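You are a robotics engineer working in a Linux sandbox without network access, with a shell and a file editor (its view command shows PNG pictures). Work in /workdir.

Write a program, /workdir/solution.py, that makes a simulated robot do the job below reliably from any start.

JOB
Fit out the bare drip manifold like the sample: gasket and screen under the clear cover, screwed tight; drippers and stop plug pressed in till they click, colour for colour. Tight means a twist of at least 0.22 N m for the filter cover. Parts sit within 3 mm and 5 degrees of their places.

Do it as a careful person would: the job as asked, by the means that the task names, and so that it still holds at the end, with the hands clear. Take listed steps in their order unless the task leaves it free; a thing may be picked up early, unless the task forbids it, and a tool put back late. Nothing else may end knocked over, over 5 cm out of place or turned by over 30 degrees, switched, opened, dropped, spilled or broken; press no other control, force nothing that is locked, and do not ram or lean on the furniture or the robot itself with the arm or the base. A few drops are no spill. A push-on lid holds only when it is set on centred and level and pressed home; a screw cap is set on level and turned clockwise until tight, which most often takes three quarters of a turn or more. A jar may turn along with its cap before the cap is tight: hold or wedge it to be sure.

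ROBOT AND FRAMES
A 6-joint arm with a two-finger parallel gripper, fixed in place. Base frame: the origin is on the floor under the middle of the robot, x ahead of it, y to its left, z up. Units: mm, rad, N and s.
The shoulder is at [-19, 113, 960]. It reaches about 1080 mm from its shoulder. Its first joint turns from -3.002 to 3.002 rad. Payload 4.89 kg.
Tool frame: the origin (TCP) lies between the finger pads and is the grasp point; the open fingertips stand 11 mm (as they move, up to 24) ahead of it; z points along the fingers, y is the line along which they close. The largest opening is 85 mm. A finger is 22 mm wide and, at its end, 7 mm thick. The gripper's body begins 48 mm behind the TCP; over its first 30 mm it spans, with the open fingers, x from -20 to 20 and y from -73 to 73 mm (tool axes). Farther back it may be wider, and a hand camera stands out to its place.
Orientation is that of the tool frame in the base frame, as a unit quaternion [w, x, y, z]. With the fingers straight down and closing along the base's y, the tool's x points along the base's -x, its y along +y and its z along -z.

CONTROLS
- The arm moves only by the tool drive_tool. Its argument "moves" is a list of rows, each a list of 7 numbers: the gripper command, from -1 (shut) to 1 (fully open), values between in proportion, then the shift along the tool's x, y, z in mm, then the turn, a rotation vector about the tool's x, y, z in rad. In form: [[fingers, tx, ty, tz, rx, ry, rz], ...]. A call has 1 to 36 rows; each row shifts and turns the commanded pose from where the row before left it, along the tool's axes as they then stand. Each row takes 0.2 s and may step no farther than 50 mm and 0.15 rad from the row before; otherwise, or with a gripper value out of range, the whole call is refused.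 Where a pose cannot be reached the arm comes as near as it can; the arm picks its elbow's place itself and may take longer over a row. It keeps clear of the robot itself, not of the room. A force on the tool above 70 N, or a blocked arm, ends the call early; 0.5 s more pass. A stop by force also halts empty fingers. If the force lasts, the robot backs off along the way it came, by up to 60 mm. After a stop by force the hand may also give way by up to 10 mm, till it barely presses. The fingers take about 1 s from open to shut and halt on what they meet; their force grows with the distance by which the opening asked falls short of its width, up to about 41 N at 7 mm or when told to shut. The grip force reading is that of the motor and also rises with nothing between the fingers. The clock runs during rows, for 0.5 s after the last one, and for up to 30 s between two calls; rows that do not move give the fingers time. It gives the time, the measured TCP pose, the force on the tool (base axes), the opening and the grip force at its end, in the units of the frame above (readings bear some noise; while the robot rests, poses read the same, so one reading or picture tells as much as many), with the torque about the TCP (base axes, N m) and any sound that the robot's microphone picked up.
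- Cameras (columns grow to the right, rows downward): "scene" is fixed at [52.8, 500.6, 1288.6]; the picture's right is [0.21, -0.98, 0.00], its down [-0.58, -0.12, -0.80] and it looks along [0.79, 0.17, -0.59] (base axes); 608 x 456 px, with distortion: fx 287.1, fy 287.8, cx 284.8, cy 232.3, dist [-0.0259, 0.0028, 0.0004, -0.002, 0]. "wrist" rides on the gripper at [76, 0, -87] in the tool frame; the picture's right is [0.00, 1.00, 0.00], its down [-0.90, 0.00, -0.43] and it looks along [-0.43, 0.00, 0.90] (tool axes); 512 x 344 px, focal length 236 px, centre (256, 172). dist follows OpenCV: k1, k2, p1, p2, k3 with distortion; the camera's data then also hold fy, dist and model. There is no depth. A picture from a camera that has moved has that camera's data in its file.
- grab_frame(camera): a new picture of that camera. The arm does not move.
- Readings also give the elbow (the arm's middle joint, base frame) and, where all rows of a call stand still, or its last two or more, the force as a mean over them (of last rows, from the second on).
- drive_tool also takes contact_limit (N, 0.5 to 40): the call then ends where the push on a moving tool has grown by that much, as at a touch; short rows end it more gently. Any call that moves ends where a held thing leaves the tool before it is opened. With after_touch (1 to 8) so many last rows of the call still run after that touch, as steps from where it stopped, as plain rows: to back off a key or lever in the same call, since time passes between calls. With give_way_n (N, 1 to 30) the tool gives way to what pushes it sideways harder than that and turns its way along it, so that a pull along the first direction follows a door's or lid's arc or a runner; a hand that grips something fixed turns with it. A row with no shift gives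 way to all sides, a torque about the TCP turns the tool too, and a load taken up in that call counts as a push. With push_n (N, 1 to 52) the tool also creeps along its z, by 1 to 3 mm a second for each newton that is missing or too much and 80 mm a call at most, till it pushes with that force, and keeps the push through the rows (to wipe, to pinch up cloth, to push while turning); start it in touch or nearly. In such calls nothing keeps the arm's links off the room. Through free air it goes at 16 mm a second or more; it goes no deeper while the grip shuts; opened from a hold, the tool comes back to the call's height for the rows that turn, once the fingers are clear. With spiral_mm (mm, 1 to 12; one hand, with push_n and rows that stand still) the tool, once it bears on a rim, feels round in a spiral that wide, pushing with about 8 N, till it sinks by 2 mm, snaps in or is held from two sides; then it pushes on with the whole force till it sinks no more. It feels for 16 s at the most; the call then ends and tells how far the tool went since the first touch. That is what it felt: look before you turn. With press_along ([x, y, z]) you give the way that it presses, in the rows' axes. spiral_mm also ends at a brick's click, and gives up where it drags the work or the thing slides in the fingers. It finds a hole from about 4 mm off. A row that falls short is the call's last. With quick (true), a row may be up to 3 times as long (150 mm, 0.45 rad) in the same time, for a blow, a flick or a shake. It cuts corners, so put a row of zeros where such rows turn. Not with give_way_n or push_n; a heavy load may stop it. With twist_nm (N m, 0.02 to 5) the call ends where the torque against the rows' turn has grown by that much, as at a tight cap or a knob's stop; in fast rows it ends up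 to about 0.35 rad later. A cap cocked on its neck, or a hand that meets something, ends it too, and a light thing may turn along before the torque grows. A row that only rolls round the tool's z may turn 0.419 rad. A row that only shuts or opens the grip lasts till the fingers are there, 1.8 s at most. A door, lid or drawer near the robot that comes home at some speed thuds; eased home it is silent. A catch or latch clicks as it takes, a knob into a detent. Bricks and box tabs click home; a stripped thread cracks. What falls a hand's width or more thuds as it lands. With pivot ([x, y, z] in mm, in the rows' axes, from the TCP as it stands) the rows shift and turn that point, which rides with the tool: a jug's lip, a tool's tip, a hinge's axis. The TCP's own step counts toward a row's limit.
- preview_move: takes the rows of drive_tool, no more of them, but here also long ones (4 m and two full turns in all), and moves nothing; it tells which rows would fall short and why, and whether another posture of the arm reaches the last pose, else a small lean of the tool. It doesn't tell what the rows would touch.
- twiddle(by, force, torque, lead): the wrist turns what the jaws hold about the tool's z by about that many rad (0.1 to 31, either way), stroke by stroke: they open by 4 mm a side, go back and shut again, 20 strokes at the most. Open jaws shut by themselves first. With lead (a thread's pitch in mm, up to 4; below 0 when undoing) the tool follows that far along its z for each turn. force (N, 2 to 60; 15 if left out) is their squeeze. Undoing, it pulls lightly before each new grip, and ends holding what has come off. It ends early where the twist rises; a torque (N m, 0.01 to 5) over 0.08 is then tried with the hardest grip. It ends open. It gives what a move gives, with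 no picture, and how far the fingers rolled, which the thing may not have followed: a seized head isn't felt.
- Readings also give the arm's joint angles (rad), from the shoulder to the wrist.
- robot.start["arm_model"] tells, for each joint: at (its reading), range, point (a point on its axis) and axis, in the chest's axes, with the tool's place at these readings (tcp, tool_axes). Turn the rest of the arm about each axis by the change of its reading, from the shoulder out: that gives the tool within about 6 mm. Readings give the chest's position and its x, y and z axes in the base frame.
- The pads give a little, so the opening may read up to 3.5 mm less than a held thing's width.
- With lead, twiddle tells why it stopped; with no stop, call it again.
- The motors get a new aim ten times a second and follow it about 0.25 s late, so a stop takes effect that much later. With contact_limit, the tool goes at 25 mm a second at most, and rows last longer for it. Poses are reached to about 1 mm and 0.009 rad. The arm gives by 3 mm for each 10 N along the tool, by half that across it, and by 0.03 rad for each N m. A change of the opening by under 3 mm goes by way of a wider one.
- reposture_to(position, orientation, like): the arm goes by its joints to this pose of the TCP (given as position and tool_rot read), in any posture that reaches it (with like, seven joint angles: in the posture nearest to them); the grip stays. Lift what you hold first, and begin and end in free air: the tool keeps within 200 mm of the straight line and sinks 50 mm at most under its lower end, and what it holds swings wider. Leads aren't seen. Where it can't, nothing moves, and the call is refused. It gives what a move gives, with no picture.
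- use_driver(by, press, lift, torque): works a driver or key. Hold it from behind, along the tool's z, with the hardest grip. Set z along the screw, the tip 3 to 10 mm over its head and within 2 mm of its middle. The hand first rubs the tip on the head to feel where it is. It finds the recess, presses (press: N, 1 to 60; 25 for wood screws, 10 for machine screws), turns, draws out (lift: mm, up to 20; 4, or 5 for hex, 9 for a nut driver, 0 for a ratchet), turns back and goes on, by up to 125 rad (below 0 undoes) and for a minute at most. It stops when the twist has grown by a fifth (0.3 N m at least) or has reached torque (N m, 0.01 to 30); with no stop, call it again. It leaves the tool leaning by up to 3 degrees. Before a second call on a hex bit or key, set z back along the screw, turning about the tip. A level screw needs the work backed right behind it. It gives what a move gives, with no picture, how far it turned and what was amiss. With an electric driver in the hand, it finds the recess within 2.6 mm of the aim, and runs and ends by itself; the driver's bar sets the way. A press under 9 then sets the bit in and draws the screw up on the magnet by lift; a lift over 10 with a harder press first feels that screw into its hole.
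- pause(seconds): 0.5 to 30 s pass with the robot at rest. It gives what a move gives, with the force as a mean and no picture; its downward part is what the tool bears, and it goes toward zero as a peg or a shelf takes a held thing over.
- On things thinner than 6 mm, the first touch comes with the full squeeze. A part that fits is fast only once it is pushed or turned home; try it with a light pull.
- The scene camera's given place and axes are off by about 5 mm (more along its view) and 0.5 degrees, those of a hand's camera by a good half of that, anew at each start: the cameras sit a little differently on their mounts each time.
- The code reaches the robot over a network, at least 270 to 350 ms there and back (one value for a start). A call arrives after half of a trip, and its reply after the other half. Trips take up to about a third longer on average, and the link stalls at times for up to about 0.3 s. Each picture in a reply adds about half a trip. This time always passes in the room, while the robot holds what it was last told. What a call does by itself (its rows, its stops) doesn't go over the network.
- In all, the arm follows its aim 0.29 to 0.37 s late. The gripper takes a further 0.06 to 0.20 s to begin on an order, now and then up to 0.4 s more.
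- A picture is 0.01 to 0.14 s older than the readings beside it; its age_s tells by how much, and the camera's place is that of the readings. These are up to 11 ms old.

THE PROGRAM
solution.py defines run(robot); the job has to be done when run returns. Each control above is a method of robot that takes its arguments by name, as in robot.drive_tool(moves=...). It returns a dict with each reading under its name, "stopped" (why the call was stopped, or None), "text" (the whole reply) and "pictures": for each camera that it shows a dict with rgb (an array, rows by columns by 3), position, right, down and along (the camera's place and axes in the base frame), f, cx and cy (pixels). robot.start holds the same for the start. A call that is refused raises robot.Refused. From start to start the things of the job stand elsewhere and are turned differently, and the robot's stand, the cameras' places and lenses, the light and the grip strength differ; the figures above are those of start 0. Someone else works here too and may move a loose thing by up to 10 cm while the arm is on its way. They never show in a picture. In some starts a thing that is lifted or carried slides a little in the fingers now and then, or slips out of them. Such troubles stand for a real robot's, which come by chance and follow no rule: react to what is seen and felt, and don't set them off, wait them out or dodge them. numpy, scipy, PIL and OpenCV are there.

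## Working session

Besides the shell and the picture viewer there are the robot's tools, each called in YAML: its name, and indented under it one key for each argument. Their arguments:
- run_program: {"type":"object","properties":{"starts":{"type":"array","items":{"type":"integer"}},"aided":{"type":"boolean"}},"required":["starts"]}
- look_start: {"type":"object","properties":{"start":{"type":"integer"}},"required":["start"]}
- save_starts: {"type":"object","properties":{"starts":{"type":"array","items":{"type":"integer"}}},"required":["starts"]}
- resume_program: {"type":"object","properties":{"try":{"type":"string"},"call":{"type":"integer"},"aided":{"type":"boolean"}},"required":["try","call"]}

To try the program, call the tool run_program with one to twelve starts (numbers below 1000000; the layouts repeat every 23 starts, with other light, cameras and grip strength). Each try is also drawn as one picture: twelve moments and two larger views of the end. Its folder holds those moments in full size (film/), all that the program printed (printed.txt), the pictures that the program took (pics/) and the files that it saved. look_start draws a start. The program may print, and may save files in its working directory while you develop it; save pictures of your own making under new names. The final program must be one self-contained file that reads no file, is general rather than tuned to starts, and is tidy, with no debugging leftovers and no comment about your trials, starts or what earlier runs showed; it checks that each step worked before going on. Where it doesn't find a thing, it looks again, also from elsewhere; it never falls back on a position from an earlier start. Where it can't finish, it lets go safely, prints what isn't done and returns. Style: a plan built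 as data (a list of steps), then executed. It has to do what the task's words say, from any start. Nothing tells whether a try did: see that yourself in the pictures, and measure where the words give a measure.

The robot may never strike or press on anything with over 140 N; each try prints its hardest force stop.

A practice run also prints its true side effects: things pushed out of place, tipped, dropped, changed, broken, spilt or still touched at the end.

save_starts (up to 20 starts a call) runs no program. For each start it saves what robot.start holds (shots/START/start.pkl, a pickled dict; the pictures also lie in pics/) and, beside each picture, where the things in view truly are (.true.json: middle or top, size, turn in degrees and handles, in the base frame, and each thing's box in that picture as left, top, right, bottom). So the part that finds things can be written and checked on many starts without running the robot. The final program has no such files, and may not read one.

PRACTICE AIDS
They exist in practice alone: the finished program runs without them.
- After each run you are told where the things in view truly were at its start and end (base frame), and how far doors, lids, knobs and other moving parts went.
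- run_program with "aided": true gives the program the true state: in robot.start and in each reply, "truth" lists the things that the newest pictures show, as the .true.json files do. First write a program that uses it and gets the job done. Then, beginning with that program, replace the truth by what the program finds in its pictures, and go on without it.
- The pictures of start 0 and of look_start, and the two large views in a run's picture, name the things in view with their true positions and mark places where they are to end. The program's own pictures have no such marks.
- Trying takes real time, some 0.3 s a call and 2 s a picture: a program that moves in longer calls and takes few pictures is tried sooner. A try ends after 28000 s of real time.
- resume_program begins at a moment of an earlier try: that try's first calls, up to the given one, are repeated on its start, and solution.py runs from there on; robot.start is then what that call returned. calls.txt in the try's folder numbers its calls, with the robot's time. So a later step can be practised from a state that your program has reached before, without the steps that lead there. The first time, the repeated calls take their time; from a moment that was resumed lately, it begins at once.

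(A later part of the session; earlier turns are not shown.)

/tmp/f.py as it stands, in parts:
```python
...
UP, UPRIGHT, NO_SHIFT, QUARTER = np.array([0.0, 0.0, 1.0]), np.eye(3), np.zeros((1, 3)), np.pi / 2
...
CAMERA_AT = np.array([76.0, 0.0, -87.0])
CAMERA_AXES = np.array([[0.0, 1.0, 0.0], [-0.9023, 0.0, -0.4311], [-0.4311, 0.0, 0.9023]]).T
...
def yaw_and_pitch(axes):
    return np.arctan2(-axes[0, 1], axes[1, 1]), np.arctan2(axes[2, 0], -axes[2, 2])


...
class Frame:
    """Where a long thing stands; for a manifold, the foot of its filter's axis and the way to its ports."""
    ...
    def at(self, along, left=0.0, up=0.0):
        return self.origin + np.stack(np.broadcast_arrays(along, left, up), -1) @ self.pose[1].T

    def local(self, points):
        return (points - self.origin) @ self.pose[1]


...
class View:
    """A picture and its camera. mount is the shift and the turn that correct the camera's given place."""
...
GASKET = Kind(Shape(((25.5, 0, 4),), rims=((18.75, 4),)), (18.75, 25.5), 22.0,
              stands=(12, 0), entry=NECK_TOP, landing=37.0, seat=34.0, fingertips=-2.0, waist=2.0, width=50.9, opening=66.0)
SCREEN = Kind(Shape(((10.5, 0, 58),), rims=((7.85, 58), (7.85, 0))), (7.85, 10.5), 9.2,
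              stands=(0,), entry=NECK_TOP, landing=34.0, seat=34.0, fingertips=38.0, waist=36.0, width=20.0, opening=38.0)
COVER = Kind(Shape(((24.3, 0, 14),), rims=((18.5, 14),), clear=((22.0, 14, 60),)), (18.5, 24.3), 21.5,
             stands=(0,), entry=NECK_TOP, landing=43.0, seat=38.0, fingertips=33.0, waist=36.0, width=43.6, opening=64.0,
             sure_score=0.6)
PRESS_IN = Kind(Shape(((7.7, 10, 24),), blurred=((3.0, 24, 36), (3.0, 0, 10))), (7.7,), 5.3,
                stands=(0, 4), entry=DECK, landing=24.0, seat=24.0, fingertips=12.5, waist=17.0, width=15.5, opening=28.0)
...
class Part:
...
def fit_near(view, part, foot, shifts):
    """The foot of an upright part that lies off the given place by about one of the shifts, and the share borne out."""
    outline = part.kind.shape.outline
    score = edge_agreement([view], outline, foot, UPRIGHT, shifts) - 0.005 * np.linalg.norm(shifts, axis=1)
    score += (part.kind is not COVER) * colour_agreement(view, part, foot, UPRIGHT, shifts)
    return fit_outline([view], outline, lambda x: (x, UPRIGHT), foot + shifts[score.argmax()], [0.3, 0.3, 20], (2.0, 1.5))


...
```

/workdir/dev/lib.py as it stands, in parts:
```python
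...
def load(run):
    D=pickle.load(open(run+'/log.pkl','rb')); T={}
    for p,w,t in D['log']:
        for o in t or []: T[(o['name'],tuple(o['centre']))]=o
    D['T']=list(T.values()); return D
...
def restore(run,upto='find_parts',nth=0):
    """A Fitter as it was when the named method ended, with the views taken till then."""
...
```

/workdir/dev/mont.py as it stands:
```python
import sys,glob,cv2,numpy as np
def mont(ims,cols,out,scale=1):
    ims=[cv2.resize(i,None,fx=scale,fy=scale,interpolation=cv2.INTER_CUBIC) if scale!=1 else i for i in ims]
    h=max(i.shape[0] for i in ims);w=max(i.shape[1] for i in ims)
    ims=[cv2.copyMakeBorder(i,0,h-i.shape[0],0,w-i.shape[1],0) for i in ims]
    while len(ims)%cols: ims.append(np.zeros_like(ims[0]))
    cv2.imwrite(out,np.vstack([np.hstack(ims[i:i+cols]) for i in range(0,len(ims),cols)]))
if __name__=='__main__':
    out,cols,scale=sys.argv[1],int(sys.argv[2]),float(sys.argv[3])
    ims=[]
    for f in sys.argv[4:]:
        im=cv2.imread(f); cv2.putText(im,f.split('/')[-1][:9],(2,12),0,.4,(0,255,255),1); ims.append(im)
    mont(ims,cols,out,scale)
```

```bash
cd /workdir; cat > dev/mkaim.py <<'E'
exec(open('/workdir/dev/lib.py').read())
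D=[]
for run in sorted(glob.glob('/workdir/runs/02[1-7]_*')):
    try: L=pickle.load(open(run+'/log.pkl','rb'))
    except Exception: continue
    S=None; first=False; on=False; n=0; ref=None
    for e in L:
        if e[0]=='leave':
            S=e[2]
            if e[1]=='pick': first=True
        if e[0]=='enter' and e[1]=='take_aim': on=True
        if e[0]=='call':
            n+=1; r=e[3]
            if 'position' in r:
                st=r; A=Rotation.from_quat(np.roll(r['tool_rot'],-1)).as_matrix(); P=np.array(r['position'])
                T=[t for t in r.get('truth') or [] if t['name'].split()[-1] in('plug','dripper','screen','cover','gasket')]
                shut='moves' in e[2] and e[2]['moves'][0][0]==-1
                if T: t=min(T,key=lambda t:np.linalg.norm(np.array(t['centre'])-P-22*A[:,2])); cur=(np.array(t['centre'])-P)@A
                if not shut: ref=None
                elif ref is None: ref=cur
            elif on:
                on=False
                if first and S['hold']:
                    name,pitch,foot=S['hold']; sh=[p[3] for p in S['parts'] if p[0]==name][0]
                    pic=dict(r['pictures']['wrist']); pic['rgb']=np.uint8(pic['rgb'])
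                    D.append(dict(run=run[-12:],n=n,name=name,pitch=pitch,foot=foot,shade=sh,pic=pic,mount=S['mount'],P=P,A=A,w=st['gripper_width'],true=A@(cur-ref)))
                first=False
print(len(D)); pickle.dump(D,open('/workdir/dev/aim.pkl','wb'))
E
python dev/mkaim.py
cat > dev/t32.py <<'E'
exec(open('/workdir/dev/lib.py').read())
np.set_printoptions(suppress=True,precision=2,linewidth=200)
D=pickle.load(open('/workdir/dev/aim.pkl','rb')); R=[]
for d in D:
    k={'gasket':GASKET,'screen':SCREEN,'cover':COVER}.get(d['name'],PRESS_IN); part=Part(d['name'],k,0,d['shade'],None)
    v=View(d['pic'],d['mount']); across=Frame(np.zeros(3),yaw_and_pitch(d['A'])[0]); aside=np.arange(-1.5,1.6,.5)
    row=[]
    for s in (0,4,8,14):
        foot=d['P']+d['A']@d['foot']+s*UP
        a,sa=fit_near(v,part,foot,across.at(*np.meshgrid(np.arange(-7,7.1,.5),aside)).reshape(-1,3))
        b,sb=fit_near(v,part,foot,across.at(0,*np.meshgrid(aside,np.arange(-20,-1.9,.5))).reshape(-1,3))
        row.append([*across.local(a-foot),sa,*across.local(b-foot),sb])
    R.append((d['run'],d['n'],d['name'].split()[0],np.degrees(d['pitch']),d['true'],np.array(row)))
pickle.dump(R,open('/workdir/dev/aimres.pkl','wb'))
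E
time python dev/t32.py; python - <<'E'
import pickle,numpy as np
np.set_printoptions(suppress=True,precision=2,linewidth=200)
R=pickle.load(open('/workdir/dev/aimres.pkl','rb'))
for k in ('gasket','screen','cover','dripper','stop'):
    X=np.array([r[5] for r in R if r[2]==k and abs(r[4][2])<2.5]); print(k,len(X))
    for i,s in enumerate((0,4,8,14)):
        q=lambda a:np.percentile(a,[0,5,50,95,100])
        print('  s',s,'lat x',q(X[:,i,0]),'share',q(X[:,i,3]),'| slid z',q(X[:,i,6]),'dshare',q(X[:,i,7]-X[:,i,3]))
for r in R:
    if abs(r[4][2])>=2.5 or abs(r[5][0,0])>1.5: print(*r[:4],r[4],r[5][0])
E
```

```text
330
gasket 36
  s 0 lat x [-2.74 -0.49  0.26  2.41  3.96] share [0.68 0.74 0.89 0.94 0.96] | slid z [-5.   -2.38 -2.   -1.99 -1.99] dshare [-0.67 -0.6  -0.31 -0.08  0.01]
  s 4 lat x [-4.71 -2.55 -1.7   0.24  1.66] share [0.41 0.41 0.48 0.59 0.64] | slid z [-7.5  -4.62 -3.5  -2.   -2.  ] dshare [-0.18 -0.04  0.35  0.47  0.53]
  s 8 lat x [-5.02 -4.59 -2.04 -0.55  1.31] share [0.22 0.24 0.33 0.41 0.43] | slid z [-11.5   -8.62  -7.5   -4.75  -2.  ] dshare [0.06 0.16 0.51 0.65 0.69]
  s 14 lat x [-7.95 -7.27 -5.9  -3.61 -2.81] share [0.23 0.28 0.36 0.44 0.45] | slid z [-17.5  -14.62 -13.5   -9.88  -3.  ] dshare [-0.03  0.09  0.46  0.6   0.66]
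screen 35
  s 0 lat x [-1.95 -0.85 -0.08  1.62  2.18] share [0.58 0.61 0.71 0.84 0.85] | slid z [-4.5 -3.  -2.  -2.  -2. ] dshare [-0.42 -0.32 -0.07  0.06  0.08]
  s 4 lat x [-5.88 -4.13 -3.39 -1.53 -1.01] share [0.41 0.44 0.57 0.7  0.76] | slid z [-6. -5. -4. -2. -2.] dshare [-0.04 -0.02  0.14  0.29  0.36]
  s 8 lat x [-7.41 -7.37 -6.47 -4.39 -3.67] share [0.41 0.44 0.49 0.6  0.63] | slid z [-10.   -9.   -8.   -6.   -5.5] dshare [0.06 0.08 0.21 0.32 0.4 ]
  s 14 lat x [-7.94 -7.74 -6.7   2.84  4.01] share [0.35 0.36 0.48 0.6  0.6 ] | slid z [-16.  -15.  -14.  -12.  -11.5] dshare [0.08 0.12 0.24 0.39 0.51]
cover 36
  s 0 lat x [-1.37 -1.21 -0.2   0.7   1.83] share [0.58 0.59 0.68 0.76 0.78] | slid z [-13.   -12.63  -2.    -2.    -2.  ] dshare [-0.28 -0.18  0.    0.08  0.09]
  s 4 lat x [-4.43 -3.3  -1.38 -0.01  0.26] share [0.34 0.38 0.48 0.63 0.7 ] | slid z [-7.  -6.5 -4.5 -3.  -2. ] dshare [-0.07  0.08  0.21  0.32  0.41]
  s 8 lat x [-7.16 -4.64 -1.89 -0.86  1.04] share [0.34 0.37 0.45 0.56 0.59] | slid z [-11.  -10.5  -8.5  -7.   -5. ] dshare [0.09 0.12 0.23 0.37 0.38]
  s 14 lat x [-7.73 -5.88 -4.59  0.14  0.53] share [0.28 0.35 0.42 0.55 0.58] | slid z [-17.  -16.5 -14.5 -13.  -11. ] dshare [0.12 0.17 0.26 0.38 0.39]
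dripper 186
  s 0 lat x [-3.95 -2.85  0.02  1.98  3.98] share [0.55 0.63 0.77 0.9  0.97] | slid z [-17.5   -9.87  -2.    -2.    -2.  ] dshare [-0.51 -0.39 -0.05  0.13  0.37]
  s 4 lat x [-6.53 -4.59 -2.11  0.76  3.06] share [0.46 0.56 0.68 0.82 0.87] | slid z [-20.   -9.   -3.5  -2.   -2. ] dshare [-0.43 -0.12  0.07  0.23  0.33]
  s 8 lat x [-8.16 -6.67 -4.36  0.53  5.83] share [0.41 0.49 0.66 0.79 0.85] | slid z [-15.5 -13.   -7.5  -2.   -2. ] dshare [-0.39 -0.12  0.08  0.29  0.41]
  s 14 lat x [-8.13 -7.84 -5.77  7.08  8.06] share [0.25 0.39 0.58 0.74 0.82] | slid z [-20.   -19.   -13.5   -7.13  -2.  ] dshare [-0.23 -0.06  0.17  0.39  0.54]
stop 34
  s 0 lat x [-1.26 -0.81  0.02  1.17  1.73] share [0.55 0.62 0.71 0.87 0.93] | slid z [-9.   -8.68 -2.   -2.   -2.  ] dshare [-0.43 -0.31 -0.15  0.11  0.13]
  s 4 lat x [-3.41 -3.4  -2.37  7.11  7.95] share [0.42 0.47 0.66 0.79 0.82] | slid z [-8.5  -6.17 -3.75 -2.   -2.  ] dshare [-0.12 -0.09  0.05  0.26  0.28]
  s 8 lat x [-6.1  -5.81 -2.59  6.01  6.55] share [0.38 0.42 0.59 0.78 0.82] | slid z [-12.5  -10.17  -7.75  -5.65  -2.5 ] dshare [-0.15 -0.1   0.13  0.28  0.36]
  s 14 lat x [-8.06 -6.52  0.23  1.95  3.34] share [0.38 0.43 0.55 0.72 0.76] | slid z [-18.5  -16.17 -13.75 -11.65  -8.5 ] dshare [-0.18 -0.08  0.15  0.41  0.44]
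/021_start67 238 dripper 34.58139624627892 [ 0.18  0.58 -1.51] [-3.95 -0.14 -0.    0.83 -0.26  0.05 -2.    0.35]
/021_start67 260 dripper 10.224262548297768 [-0.72  0.74 -0.3 ] [-1.7   1.63 -0.    0.68  0.14  1.52 -4.5   0.95]
/021_start67 281 dripper 5.190537211756954 [ 0.14 -0.36  0.38] [-3.53 -1.2   0.    0.74  0.06 -1.01 -6.    0.72]
/021_start68 281 dripper -0.33257289657070466 [-0.02 -0.09 -0.7 ] [-1.56  0.99 -0.    0.79 -0.12  0.86 -2.    0.85]
/021_start69 175 dripper -0.34056446707643484 [0.38 0.09 0.1 ] [ 1.9   1.47 -0.    0.77 -0.23 -0.82 -2.5   0.46]
/021_start69 289 dripper 0.3421887823173326 [1.06 0.08 0.3 ] [-2.11 -1.06  0.    0.9  -0.02 -1.3  -3.    0.88]
/021_start69 311 stop 4.789129156600307 [-0.42 -0.27  0.2 ] [ 1.73  1.27 -0.    0.66 -0.83 -1.23 -2.    0.51]
/021_start71 57 gasket 0.36657354307761547 [ 0.54 -0.31  0.29] [ 3.39  0.66 -0.    0.94 -0.88 -1.91 -2.    0.26]
/021_start71 176 dripper 9.772326970859655 [ 0.64 -0.47 -0.29] [-3.28 -0.88 -0.    0.76 -0.72 -1.11 -7.    0.76]
/021_start71 201 dripper 0.5099375462695235 [ 0.57 -0.42  0.4 ] [-3.44 -0.99  0.    0.74 -0.04 -0.62 -5.5   0.85]
/021_start71 251 dripper 5.023880831787431 [-0.47  0.35  0.3 ] [ 3.11  0.96 -0.    0.9  -0.34  0.83 -6.5   0.56]
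/021_start71 275 dripper 30.098920587244184 [ 0.41 -0.34 -0.06] [ 1.97  1.56  0.    0.93  0.92  0.35 -2.    0.53]
/021_start71 297 dripper 0.22275239426470442 [ 0.29 -0.43  0.2 ] [-3.88 -1.23  0.    0.85  0.13 -0.8  -5.5   0.79]
/021_start72 225 dripper 35.05072569679901 [ 0.1   0.45 -1.94] [  1.62  -2.09  -0.     0.87   0.61  -1.76 -17.5    0.61]
/021_start73 58 gasket -0.18455267436722572 [ 0.12 -0.64  0.91] [ 3.96 -0.72  0.    0.79 -0.82  0.51 -5.    0.26]
/021_start73 89 screen 0.20448665975036653 [ 0.8   0.79 -0.2 ] [ 1.9  -1.07 -0.    0.67  0.91 -0.46 -3.    0.45]
/021_start73 192 dripper 35.13058142391113 [0.63 0.53 0.03] [-3.73  0.25  0.    0.74 -0.92 -0.38 -2.    0.35]
/021_start73 265 dripper 0.03601069739709996 [-0.09  0.07  0.3 ] [-2.89 -1.25 -0.    0.72 -0.74 -1.26 -3.5   0.74]
/021_start73 292 dripper 4.966280543061357 [-0.75  0.12  0.1 ] [-2.82  0.17  0.    0.78 -0.32 -0.38 -5.    0.74]
/021_start74 184 dripper 10.055266475634344 [ 0.38 -0.45 -0.01] [-2.86 -0.47 -0.    0.79 -0.45 -0.32 -6.    0.71]
/021_start74 207 dripper 5.330241169557972 [0.2  0.72 0.1 ] [-2.76 -1.   -0.    0.71 -0.18 -1.02 -5.    0.74]
/021_start74 278 dripper 10.103556819456678 [ 0.21  0.17 -0.  ] [ 3.65  0.91 -0.    0.82 -0.84  0.65 -2.5   0.42]
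/021_start74 301 dripper 0.25632445672948556 [ 0.79  0.4  -0.4 ] [-3.69 -1.29 -0.    0.79 -0.43 -1.09 -5.    0.71]
/021_start75 296 dripper -0.0024063264850751913 [ 0.38 -0.14  0.41] [-1.87 -1.05 -0.    0.92 -0.56 -1.14 -2.    0.9 ]
/021_start76 89 screen -0.02890415361686483 [-0.14 -0.62  0.2 ] [-1.95  1.01 -0.    0.73 -0.21  0.95 -2.    0.77]
/021_start76 171 dripper -0.1950688021427259 [-0.59 -0.43 -0.3 ] [-2.08  0.67 -0.    0.61 -0.32  0.6  -2.5   0.68]
/023_start66 253 dripper 10.000000000000002 [ 0.82 -0.27 -0.49] [ 2.07  1.32  0.    0.74 -0.48 -2.2  -6.    0.55]
/023_start78 57 gasket 0.0 [-0.57  0.68  0.4 ] [ 2.09 -0.21  0.    0.87  1.01 -0.36 -2.    0.43]
/023_start78 87 screen 0.0 [ 0.11 -0.62 -0.1 ] [ 2.18 -0.51 -0.    0.78  0.55 -0.64 -2.    0.54]
/023_start78 151 cover 0.0 [-1.03 -0.49  0.91] [ 1.83 -1.5  -0.    0.59  0.62 -0.91 -9.    0.55]
/023_start78 198 dripper 0.0 [ 0.6  -0.16 -0.3 ] [-2.02 -0.39 -0.    0.74 -0.08 -0.64 -3.    0.69]
/023_start78 222 dripper 10.000000000000002 [ 0.09 -0.5  -0.39] [ 1.92  0.04 -0.    0.76 -0.65  0.18 -7.    0.58]
/023_start78 308 dripper 5.000000000000001 [-0.31 -0.24  0.29] [-1.94 -0.24 -0.    0.82 -0.59 -0.47 -2.5   0.82]
/023_start79 262 dripper 20.000000000000004 [ 0.08 -0.54 -0.2 ] [ 2.94  1.2  -0.    0.85  0.33  1.41 -2.    0.52]
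/023_start79 284 dripper 20.000000000000004 [-0.33  0.08  0.1 ] [ 2.36  1.53  0.    0.88 -0.09  1.57 -2.    0.67]
/023_start80 168 dripper -9.999999999999998 [0.58 0.04 0.32] [ 1.52 -2.01 -0.    0.82  0.59  0.89 -2.    0.44]
/023_start81 247 dripper 0.0 [-0.58  0.22 -1.6 ] [-1.78  0.04 -0.    0.77 -0.6   0.06 -2.    0.77]
/023_start81 290 dripper 0.0 [-0.28  0.05 -0.29] [ 3.98 -0.07 -0.    0.79 -0.96  0.14 -5.    0.59]
/023_start83 292 dripper 15.000000000000002 [-0.4  -0.21 -0.06] [-1.98 -1.35 -0.    0.71 -0.02 -0.92 -5.5   0.85]
/023_start85 220 dripper 35.00000000000001 [ 0.11 -0.48 -0.36] [ 3.23  1.08  0.    0.88 -0.37 -1.83 -2.5   0.39]
/023_start85 288 dripper 0.0 [ 0.13  0.15 -1.8 ] [ 1.51  0.39 -0.    0.82  0.54  0.82 -7.    0.54]
/023_start86 303 dripper 0.0 [ 0.19  0.59 -0.4 ] [ 1.86 -1.17 -0.    0.85 -0.94 -1.12 -9.    0.74]
/024_start66 241 cover -14.999999999999998 [  0.35  -0.01 -12.69] [ -6.1   -1.49  -0.     0.56   0.34   0.28 -12.     0.68]
/024_start82 664 dripper 0.0 [ 0.26 -0.83 -2.3 ] [-1.81  2.   -0.    0.63 -0.12  1.72 -2.5   0.76]
/024_start85 94 gasket 0.0 [-0.01 -0.47  0.2 ] [-2.74 -0.9  -0.01  0.93 -0.76 -1.45 -3.5   0.48]
026_start109 447 dripper 15.000000000000002 [-0.21  0.03 -0.01] [-2.53  1.91 -0.    0.85  0.1   1.11 -7.5   0.68]
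026_start114 212 dripper 0.0 [ 0.43  0.33 -0.19] [ 1.62 -2.16 -0.    0.72  0.96  0.2  -2.    0.38]
027_start103 355 dripper 10.000000000000002 [-0.72 -0.43 -0.31] [-1.97 -1.21 -0.    0.79 -0.09 -1.14 -4.5   0.74]
027_start103 561 dripper 0.0 [ 0.68  0.44 -1.49] [-3.58 -1.19 -0.    0.62  0.11 -1.38 -5.5   0.82]
027_start108 367 dripper 0.0 [ 0.38 -0.38 -0.11] [ 1.58 -1.46 -0.    0.74 -0.43  1.61 -2.5   0.38]
027_start108 496 dripper 0.0 [-0.12 -0.04 -0.2 ] [ 1.73  1.71 -0.    0.79 -0.39  1.65 -9.5   0.45]
027_start112 90 screen 0.0 [-1.02  0.19  2.91] [ 3.12  1.33  0.    0.64 -0.58  0.85 -2.    0.41]
027_start112 200 cover 0.0 [-1.14  0.69 -6.21] [-2.59  1.19 -0.    0.37 -0.42  1.3  -9.    0.6 ]
/027_start94 516 dripper 0.0 [-0.46 -0.37  0.13] [ 1.98  1.18 -0.    0.87 -0.3   1.33 -9.5   0.77]
/027_start97 395 dripper 10.000000000000002 [-0.88  0.21 -1.1 ] [  2.57   0.15  -0.     0.76   0.62   0.46 -11.     0.47]
/027_start97 450 dripper 0.0 [ 0.29 -0.1   0.01] [ 2.86 -0.13 -0.    0.74 -0.73  0.04 -6.    0.47]
real	0m39.131s
user	0m38.100s
sys	0m1.216s
```

```bash
cd /workdir; python - <<'E'
exec(open('/workdir/dev/lib.py').read())
np.set_printoptions(suppress=True,precision=2,linewidth=200)
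D=pickle.load(open('/workdir/dev/aim.pkl','rb')); R=pickle.load(open('/workdir/dev/aimres.pkl','rb'))
for run in ('021_start71','021_start74','021_start77'):
  for d,r in zip(D,R):
    if run in d['run']:
        v=View(d['pic']); print(run,d['name'][-6:],'yaw',np.degrees(yaw_and_pitch(d['A'])).round(),'cam in tool',(v.given_place-d['P'])@d['A'],'rot',np.degrees(Rotation.from_matrix(d['A'].T@v.given_axes@CAMERA_AXES.T).as_rotvec()),'foot',d['foot'],'seen',r[5][0,:2])
  print(d['mount'])
E
```

```text
021_start71 gasket yaw [46.  0.] cam in tool [ 74.74   0.72 -86.65] rot [-0.04  0.04  0.03] foot [-0.99  0.   19.37] seen [3.39 0.66]
021_start71 screen yaw [59.  0.] cam in tool [ 74.93   0.19 -86.84] rot [-0.02 -0.02 -0.02] foot [-1.21  0.   61.48] seen [0.55 0.26]
021_start71 cover yaw [58.  0.] cam in tool [ 74.78   0.15 -86.68] rot [-0.1   0.03  0.08] foot [ 0.19  0.   55.47] seen [ 0.08 -0.01]
021_start71 port 7 yaw [-140.   10.] cam in tool [ 77.78  -0.74 -86.64] rot [0.04 0.04 0.02] foot [-4.25  0.   38.05] seen [-3.28 -0.88]
021_start71 port 6 yaw [-134.    0.] cam in tool [ 77.74  -0.26 -86.87] rot [0.11 0.13 0.03] foot [-0.83  0.   34.88] seen [-3.44 -0.99]
021_start71 port 5 yaw [-134.   35.] cam in tool [ 77.56  -0.32 -85.65] rot [0.05 0.1  0.11] foot [-11.87  -0.    37.8 ] seen [-0.66 -0.74]
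021_start71 port 4 yaw [46.  5.] cam in tool [ 74.81   0.62 -86.75] rot [-0.06  0.    0.05] foot [-3.11 -0.   35.63] seen [3.11 0.96]
021_start71 port 2 yaw [16. 30.] cam in tool [ 75.53   1.36 -87.29] rot [-0.08  0.12  0.05] foot [-11.21  -0.    37.85] seen [1.97 1.56]
021_start71 port 1 yaw [-134.    0.] cam in tool [ 77.7   -0.77 -86.9 ] rot [ 0.02  0.13 -0.  ] foot [-1.01  0.   36.6 ] seen [-3.88 -1.23]
021_start71 p plug yaw [46.  0.] cam in tool [ 75.08   0.77 -87.04] rot [-0.08  0.05  0.14] foot [ 2.03  0.   38.54] seen [-0.55  0.56]
[-1.12  1.   -2.45  0.   -0.    0.  ]
021_start74 gasket yaw [46. -0.] cam in tool [ 74.84   1.12 -86.53] rot [ 0.06 -0.03 -0.02] foot [-0.3  -0.   19.19] seen [-0.28  1.03]
021_start74 screen yaw [52.  0.] cam in tool [ 74.57   0.42 -86.74] rot [ 0.01 -0.05 -0.02] foot [-0.08 -0.   61.15] seen [0.5  0.85]
021_start74 cover yaw [58.  1.] cam in tool [ 74.71   0.34 -86.88] rot [-0.02 -0.04 -0.04] foot [-0.82 -0.   55.72] seen [-0.3   0.16]
021_start74 port 7 yaw [-128.   10.] cam in tool [ 77.86  -0.48 -86.63] rot [-0.06  0.15 -0.03] foot [-4.64 -0.   38.11] seen [-2.86 -0.47]
021_start74 port 6 yaw [-140.    5.] cam in tool [ 77.76  -0.97 -86.46] rot [-0.04  0.03 -0.01] foot [-2.12 -0.   37.41] seen [-2.76 -1.  ]
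021_start74 port 5 yaw [40. -0.] cam in tool [ 75.03   0.66 -86.95] rot [ 0.03 -0.01 -0.03] foot [ 0.26  0.   36.9 ] seen [-0.13  0.75]
021_start74 port 4 yaw [41. -0.] cam in tool [ 75.13   1.23 -86.83] rot [ 0.06 -0.   -0.02] foot [ 1.22  0.   36.55] seen [-0.19  1.44]
021_start74 port 2 yaw [46. 10.] cam in tool [ 74.61   0.64 -86.82] rot [ 0.03 -0.03 -0.02] foot [-4.03  0.   38.33] seen [3.65 0.91]
021_start74 port 1 yaw [-140.    0.] cam in tool [ 77.55  -0.69 -86.62] rot [0.01 0.19 0.03] foot [-1.1  -0.   36.82] seen [-3.69 -1.29]
021_start74 p plug yaw [-140.   20.] cam in tool [ 77.58  -1.02 -85.95] rot [-0.06  0.05  0.01] foot [-7.67 -0.   38.26] seen [ 0.33 -0.86]
[-1.12  1.   -2.45  0.   -0.    0.  ]
021_start77 gasket yaw [69. -0.] cam in tool [ 76.7   -1.56 -87.09] rot [ 0.06  0.12 -0.07] foot [-0.05  0.   19.36] seen [-0.34 -1.56]
021_start77 screen yaw [63. -0.] cam in tool [ 76.84  -1.45 -86.61] rot [-0.01  0.06 -0.01] foot [ 0.47 -0.   63.06] seen [-0.57 -1.66]
021_start77 cover yaw [63.  0.] cam in tool [ 76.87  -1.12 -86.76] rot [ 0.06  0.09 -0.  ] foot [ 0.25 -0.   54.6 ] seen [-0.21 -1.58]
021_start77 port 7 yaw [57. -0.] cam in tool [ 76.87  -1.37 -87.02] rot [-0.01  0.09 -0.06] foot [-0.22  0.   35.87] seen [ 0.85 -1.14]
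021_start77 port 6 yaw [45.  0.] cam in tool [ 76.64  -1.27 -86.78] rot [ 0.08  0.01 -0.02] foot [ 0.05 -0.   35.77] seen [-0.48 -0.87]
021_start77 port 5 yaw [45. -0.] cam in tool [ 76.74  -1.57 -86.61] rot [-0.01  0.01 -0.02] foot [-0.1  -0.   35.87] seen [ 0.21 -1.52]
021_start77 port 4 yaw [45. -0.] cam in tool [ 76.75  -1.45 -86.81] rot [ 0.05  0.04 -0.06] foot [ 0.21 -0.   37.47] seen [-0.47 -1.07]
021_start77 port 2 yaw [51.  0.] cam in tool [ 76.84  -1.36 -86.76] rot [ 0.01  0.07 -0.06] foot [ 0.49  0.   36.86] seen [ 0.59 -0.9 ]
021_start77 port 1 yaw [-135.    0.] cam in tool [ 75.95   1.4  -86.6 ] rot [-0.    0.07 -0.05] foot [ 0.77  0.   36.78] seen [-0.81  1.  ]
021_start77 p plug yaw [-135.   25.] cam in tool [ 76.24   1.02 -86.68] rot [-0.01  0.01 -0.1 ] foot [-11.26  -0.    37.51] seen [-0.55  1.  ]
[-1.12  1.   -2.45  0.   -0.    0.  ]
```

```bash
cd /workdir; python - <<'E'
exec(open('/workdir/dev/lib.py').read())
np.set_printoptions(suppress=True,precision=2,linewidth=200)
for run in sorted(glob.glob('runs/02[136]_*')):
    L=pickle.load(open(run+'/log.pkl','rb')); X=[]; T={}
    for e in L:
        if e[0]!='call': continue
        r=e[3]
        if 'position' in r: A=Rotation.from_quat(np.roll(r['tool_rot'],-1)).as_matrix(); P=np.array(r['position'])
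        if e[1]=='grab_frame': X.append((A,np.array(r['pictures']['wrist']['position'])-P)); keys=list(r)
    M=np.vstack([np.hstack([A,np.eye(3)]) for A,_ in X]); y=np.concatenate([d for _,d in X])
    x=np.linalg.lstsq(M,y,rcond=None)[0]; res=(y-M@x).reshape(-1,3)
    b6=np.mean([d-A@CAMERA_AT for A,d in X[2:8]],0)
    f=restore(run[5:]); g=[t for t in f.truth if t['name']=='filter screen'][0]
    print(run[5:],'c',x[:3],'b',x[3:],'res',res.std(0),'b6',b6,'seen-true',f.parts[1].foot+[0,0,29]-g['centre'],'table %.2f'%f.table)
print(keys)
E
```

```text
021_start66 c [ 76.33   0.   -86.75] b [0.15 1.28 0.  ] res [0.18 0.18 0.15] b6 [ 0.04  1.32 -0.24] seen-true [-0.04  0.82 -0.1 ] table 739.90
021_start67 c [ 76.35   0.02 -86.65] b [1.49 0.84 0.14] res [0.18 0.15 0.13] b6 [ 1.48  0.76 -0.18] seen-true [ 0.93  1.8  -0.83] table 739.95
021_start68 c [ 76.33  -0.   -86.52] b [-1.   -0.75  0.22] res [0.17 0.18 0.16] b6 [-0.95 -0.74 -0.13] seen-true [-0.6  -0.98  0.14] table 740.13
021_start69 c [ 76.31  -0.   -86.7 ] b [-1.28  1.06  0.08] res [0.15 0.14 0.17] b6 [-1.22  1.14 -0.25] seen-true [-1.99  0.72 -0.23] table 739.76
021_start70 c [ 76.3   -0.01 -86.64] b [-1.02  1.03  0.12] res [0.17 0.2  0.13] b6 [-0.93  0.9  -0.18] seen-true [-0.7   1.07  0.01] table 740.01
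021_start71 c [ 76.31  -0.02 -86.75] b [0.64 1.5  0.05] res [0.19 0.17 0.17] b6 [ 0.65  1.54 -0.19] seen-true [0.18 1.88 0.12] table 740.13
021_start72 c [ 76.31  -0.01 -86.71] b [-0.69  1.61  0.06] res [0.17 0.21 0.15] b6 [-0.51  1.41 -0.3 ] seen-true [-0.53  2.21  0.26] table 740.27
021_start73 c [ 76.33  -0.01 -86.7 ] b [ 1.25 -1.29  0.1 ] res [0.15 0.17 0.15] b6 [ 1.23 -1.24 -0.26] seen-true [ 1.94 -0.56 -0.09] table 739.91
021_start74 c [ 76.3    0.01 -86.69] b [0.45 1.61 0.03] res [0.16 0.16 0.14] b6 [ 0.48  1.57 -0.26] seen-true [0.21 1.42 0.06] table 740.05
021_start75 c [ 76.29   0.03 -86.58] b [1.16 1.22 0.16] res [0.17 0.18 0.13] b6 [ 1.24  1.35 -0.18] seen-true [1.09 1.65 0.93] table 740.26
021_start76 c [ 76.3    0.01 -86.63] b [-0.49  1.17  0.13] res [0.14 0.19 0.14] b6 [-0.48  1.26 -0.16] seen-true [-0.39  2.2  -0.04] table 739.96
021_start77 c [ 76.31  -0.02 -86.72] b [ 0.82 -1.15  0.03] res [0.17 0.16 0.16] b6 [ 0.85 -1.14 -0.22] seen-true [ 1.02 -1.86  0.04] table 739.83
023_start63 c [ 76.31  -0.01 -86.55] b [1.31 0.61 0.19] res [0.17 0.17 0.18] b6 [ 1.25  0.68 -0.18] seen-true [ 1.69  0.54 -0.04] table 739.87
023_start66 c [ 76.31   0.04 -86.59] b [0.14 1.3  0.17] res [0.19 0.17 0.17] b6 [ 0.03  1.25 -0.17] seen-true [-0.09  0.76 -0.14] table 739.86
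023_start68 c [ 76.31   0.07 -86.53] b [-1.   -0.74  0.21] res [0.13 0.16 0.16] b6 [-0.97 -0.78 -0.19] seen-true [ 0.5  -1.52  1.48] table 740.38
023_start78 c [ 76.33  -0.01 -86.86] b [ 0.59 -0.95 -0.1 ] res [0.16 0.19 0.16] b6 [ 0.64 -0.92 -0.15] seen-true [ 0.68 -0.18  0.1 ] table 740.09
023_start79 c [ 76.31  -0.02 -86.67] b [0.06 1.66 0.11] res [0.17 0.18 0.17] b6 [ 0.04  1.74 -0.19] seen-true [ 0.6   2.27 -0.1 ] table 739.90
023_start80 c [ 76.33   0.   -86.4 ] b [ 1.   -1.35  0.39] res [0.15 0.18 0.18] b6 [ 0.76 -1.49 -0.18] seen-true [ 0.18 -1.57 -0.28] table 740.01
023_start81 c [ 76.31  -0.01 -86.42] b [-1.6  -0.31  0.36] res [0.17 0.15 0.15] b6 [-1.63 -0.19 -0.23] seen-true [-2.13 -0.66  0.29] table 739.99
023_start82 c [ 76.31   0.02 -86.78] b [-1.64 -0.65  0.06] res [0.17 0.18 0.16] b6 [-1.72 -0.58 -0.18] seen-true [-1.36 -0.73 -0.06] table 739.93
023_start83 c [ 76.29  -0.01 -86.65] b [ 0.12 -1.36  0.09] res [0.16 0.16 0.14] b6 [ 0.19 -1.33 -0.25] seen-true [-0.24 -1.64  0.58] table 739.97
023_start84 c [ 76.31  -0.04 -86.58] b [ 1.33 -0.8   0.21] res [0.17 0.15 0.16] b6 [ 1.34 -0.65 -0.22] seen-true [ 0.81 -1.94 -0.22] table 739.77
023_start85 c [ 76.29   0.01 -86.69] b [-1.67  0.08  0.09] res [0.18 0.17 0.19] b6 [-1.6   0.06 -0.2 ] seen-true [-2.26  0.13  0.06] table 740.05
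023_start86 c [ 76.33  -0.   -86.58] b [1.21 1.05 0.18] res [0.16 0.19 0.15] b6 [ 0.82  1.05 -0.12] seen-true [ 1.22  0.53 -0.05] table 739.94
026_start104 c [ 76.33  -0.01 -86.89] b [ 0.85 -1.25 -0.12] res [0.15 0.18 0.17] b6 [ 0.89 -1.23 -0.26] seen-true [ 0.02 -0.97 -0.21] table 739.80
026_start105 c [ 76.32   0.03 -86.83] b [-1.49 -0.3  -0.05] res [0.18 0.17 0.17] b6 [-1.4  -0.11 -0.15] seen-true [-0.69 -0.4   0.67] table 739.97
026_start108 c [ 76.32   0.   -86.67] b [-1.45 -0.58  0.11] res [0.17 0.17 0.16] b6 [-1.36 -0.45 -0.13] seen-true [-1.28 -0.65 -0.07] table 739.93
026_start109 c [ 76.34  -0.   -86.57] b [1.42 1.02 0.22] res [0.17 0.17 0.17] b6 [ 1.46  1.05 -0.22] seen-true [1.56 0.7  0.21] table 740.21
026_start112 c [ 76.39  -0.04 -86.68] b [-1.37 -0.59  0.06] res [0.11 0.12 0.18] b6 [-1.38 -0.51 -0.2 ] seen-true [-1.45 -0.86  0.1 ] table 740.09
026_start114 c [ 76.34   0.01 -86.78] b [-1.48  0.54  0.  ] res [0.19 0.18 0.17] b6 [-1.44  0.64 -0.06] seen-true [-1.9   0.4  -0.19] table 739.80
['stopped', 'text', 'taken', 'truth', 'pictures']
```

```bash
cd /workdir; ls; wc -l src/*; cat build.sh; ls dev
```

```text
__pycache__
all.txt
build.sh
dev
pics
runs
shots
solution.py
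src
src_old
src_v2
start0
v
  122 src/p0_base.py
  112 src/p1_cam.py
  249 src/p2_fit.py
  335 src/p3_parts.py
  128 src/p4_arm.py
  649 src/p5_job.py
   19 src/t_collect.py
   75 src/t_log.py
   85 src/t_scen.py
   86 src/t_scen2.py
   40 src/t_topple.py
 1900 total
#!/bin/bash
cd /workdir; if [ "$1" = final ]; then cat src/p?_*.py > solution.py; else cat src/p?_*.py src/t_log.py > solution.py; fi; python -m py_compile solution.py && python -m pyflakes solution.py 2>/dev/null; wc -l solution.py
aim.pkl
aimres.pkl
base.py
cal.pkl
calls.py
cand.pkl
cover.py
ed.py
held.pkl
inhand.py
judge.py
lib.py
meas.py
meas2.py
meas3.py
meas4.py
mkaim.py
mkheld.py
mktop.py
mont.py
moves.py
names.py
o0.txt
o1.txt
shifts.py
show.py
sight.pkl
slides.py
slides2.py
t1.py
t10.py
t11.py
t12.py
t13.py
t14.py
t15.py
t16.py
t17.py
t18.py
t19.py
t2.py
t20.py
t21.py
t22.py
t23.py
t24.py
t25.py
t26.py
t27.py
t28.py
t29.py
t3.py
t30.py
t31.py
t32.py
t4.py
t5.py
t6.py
t7.py
t8.py
t9.py
t_scene.py
top.pkl
x17.npy
```

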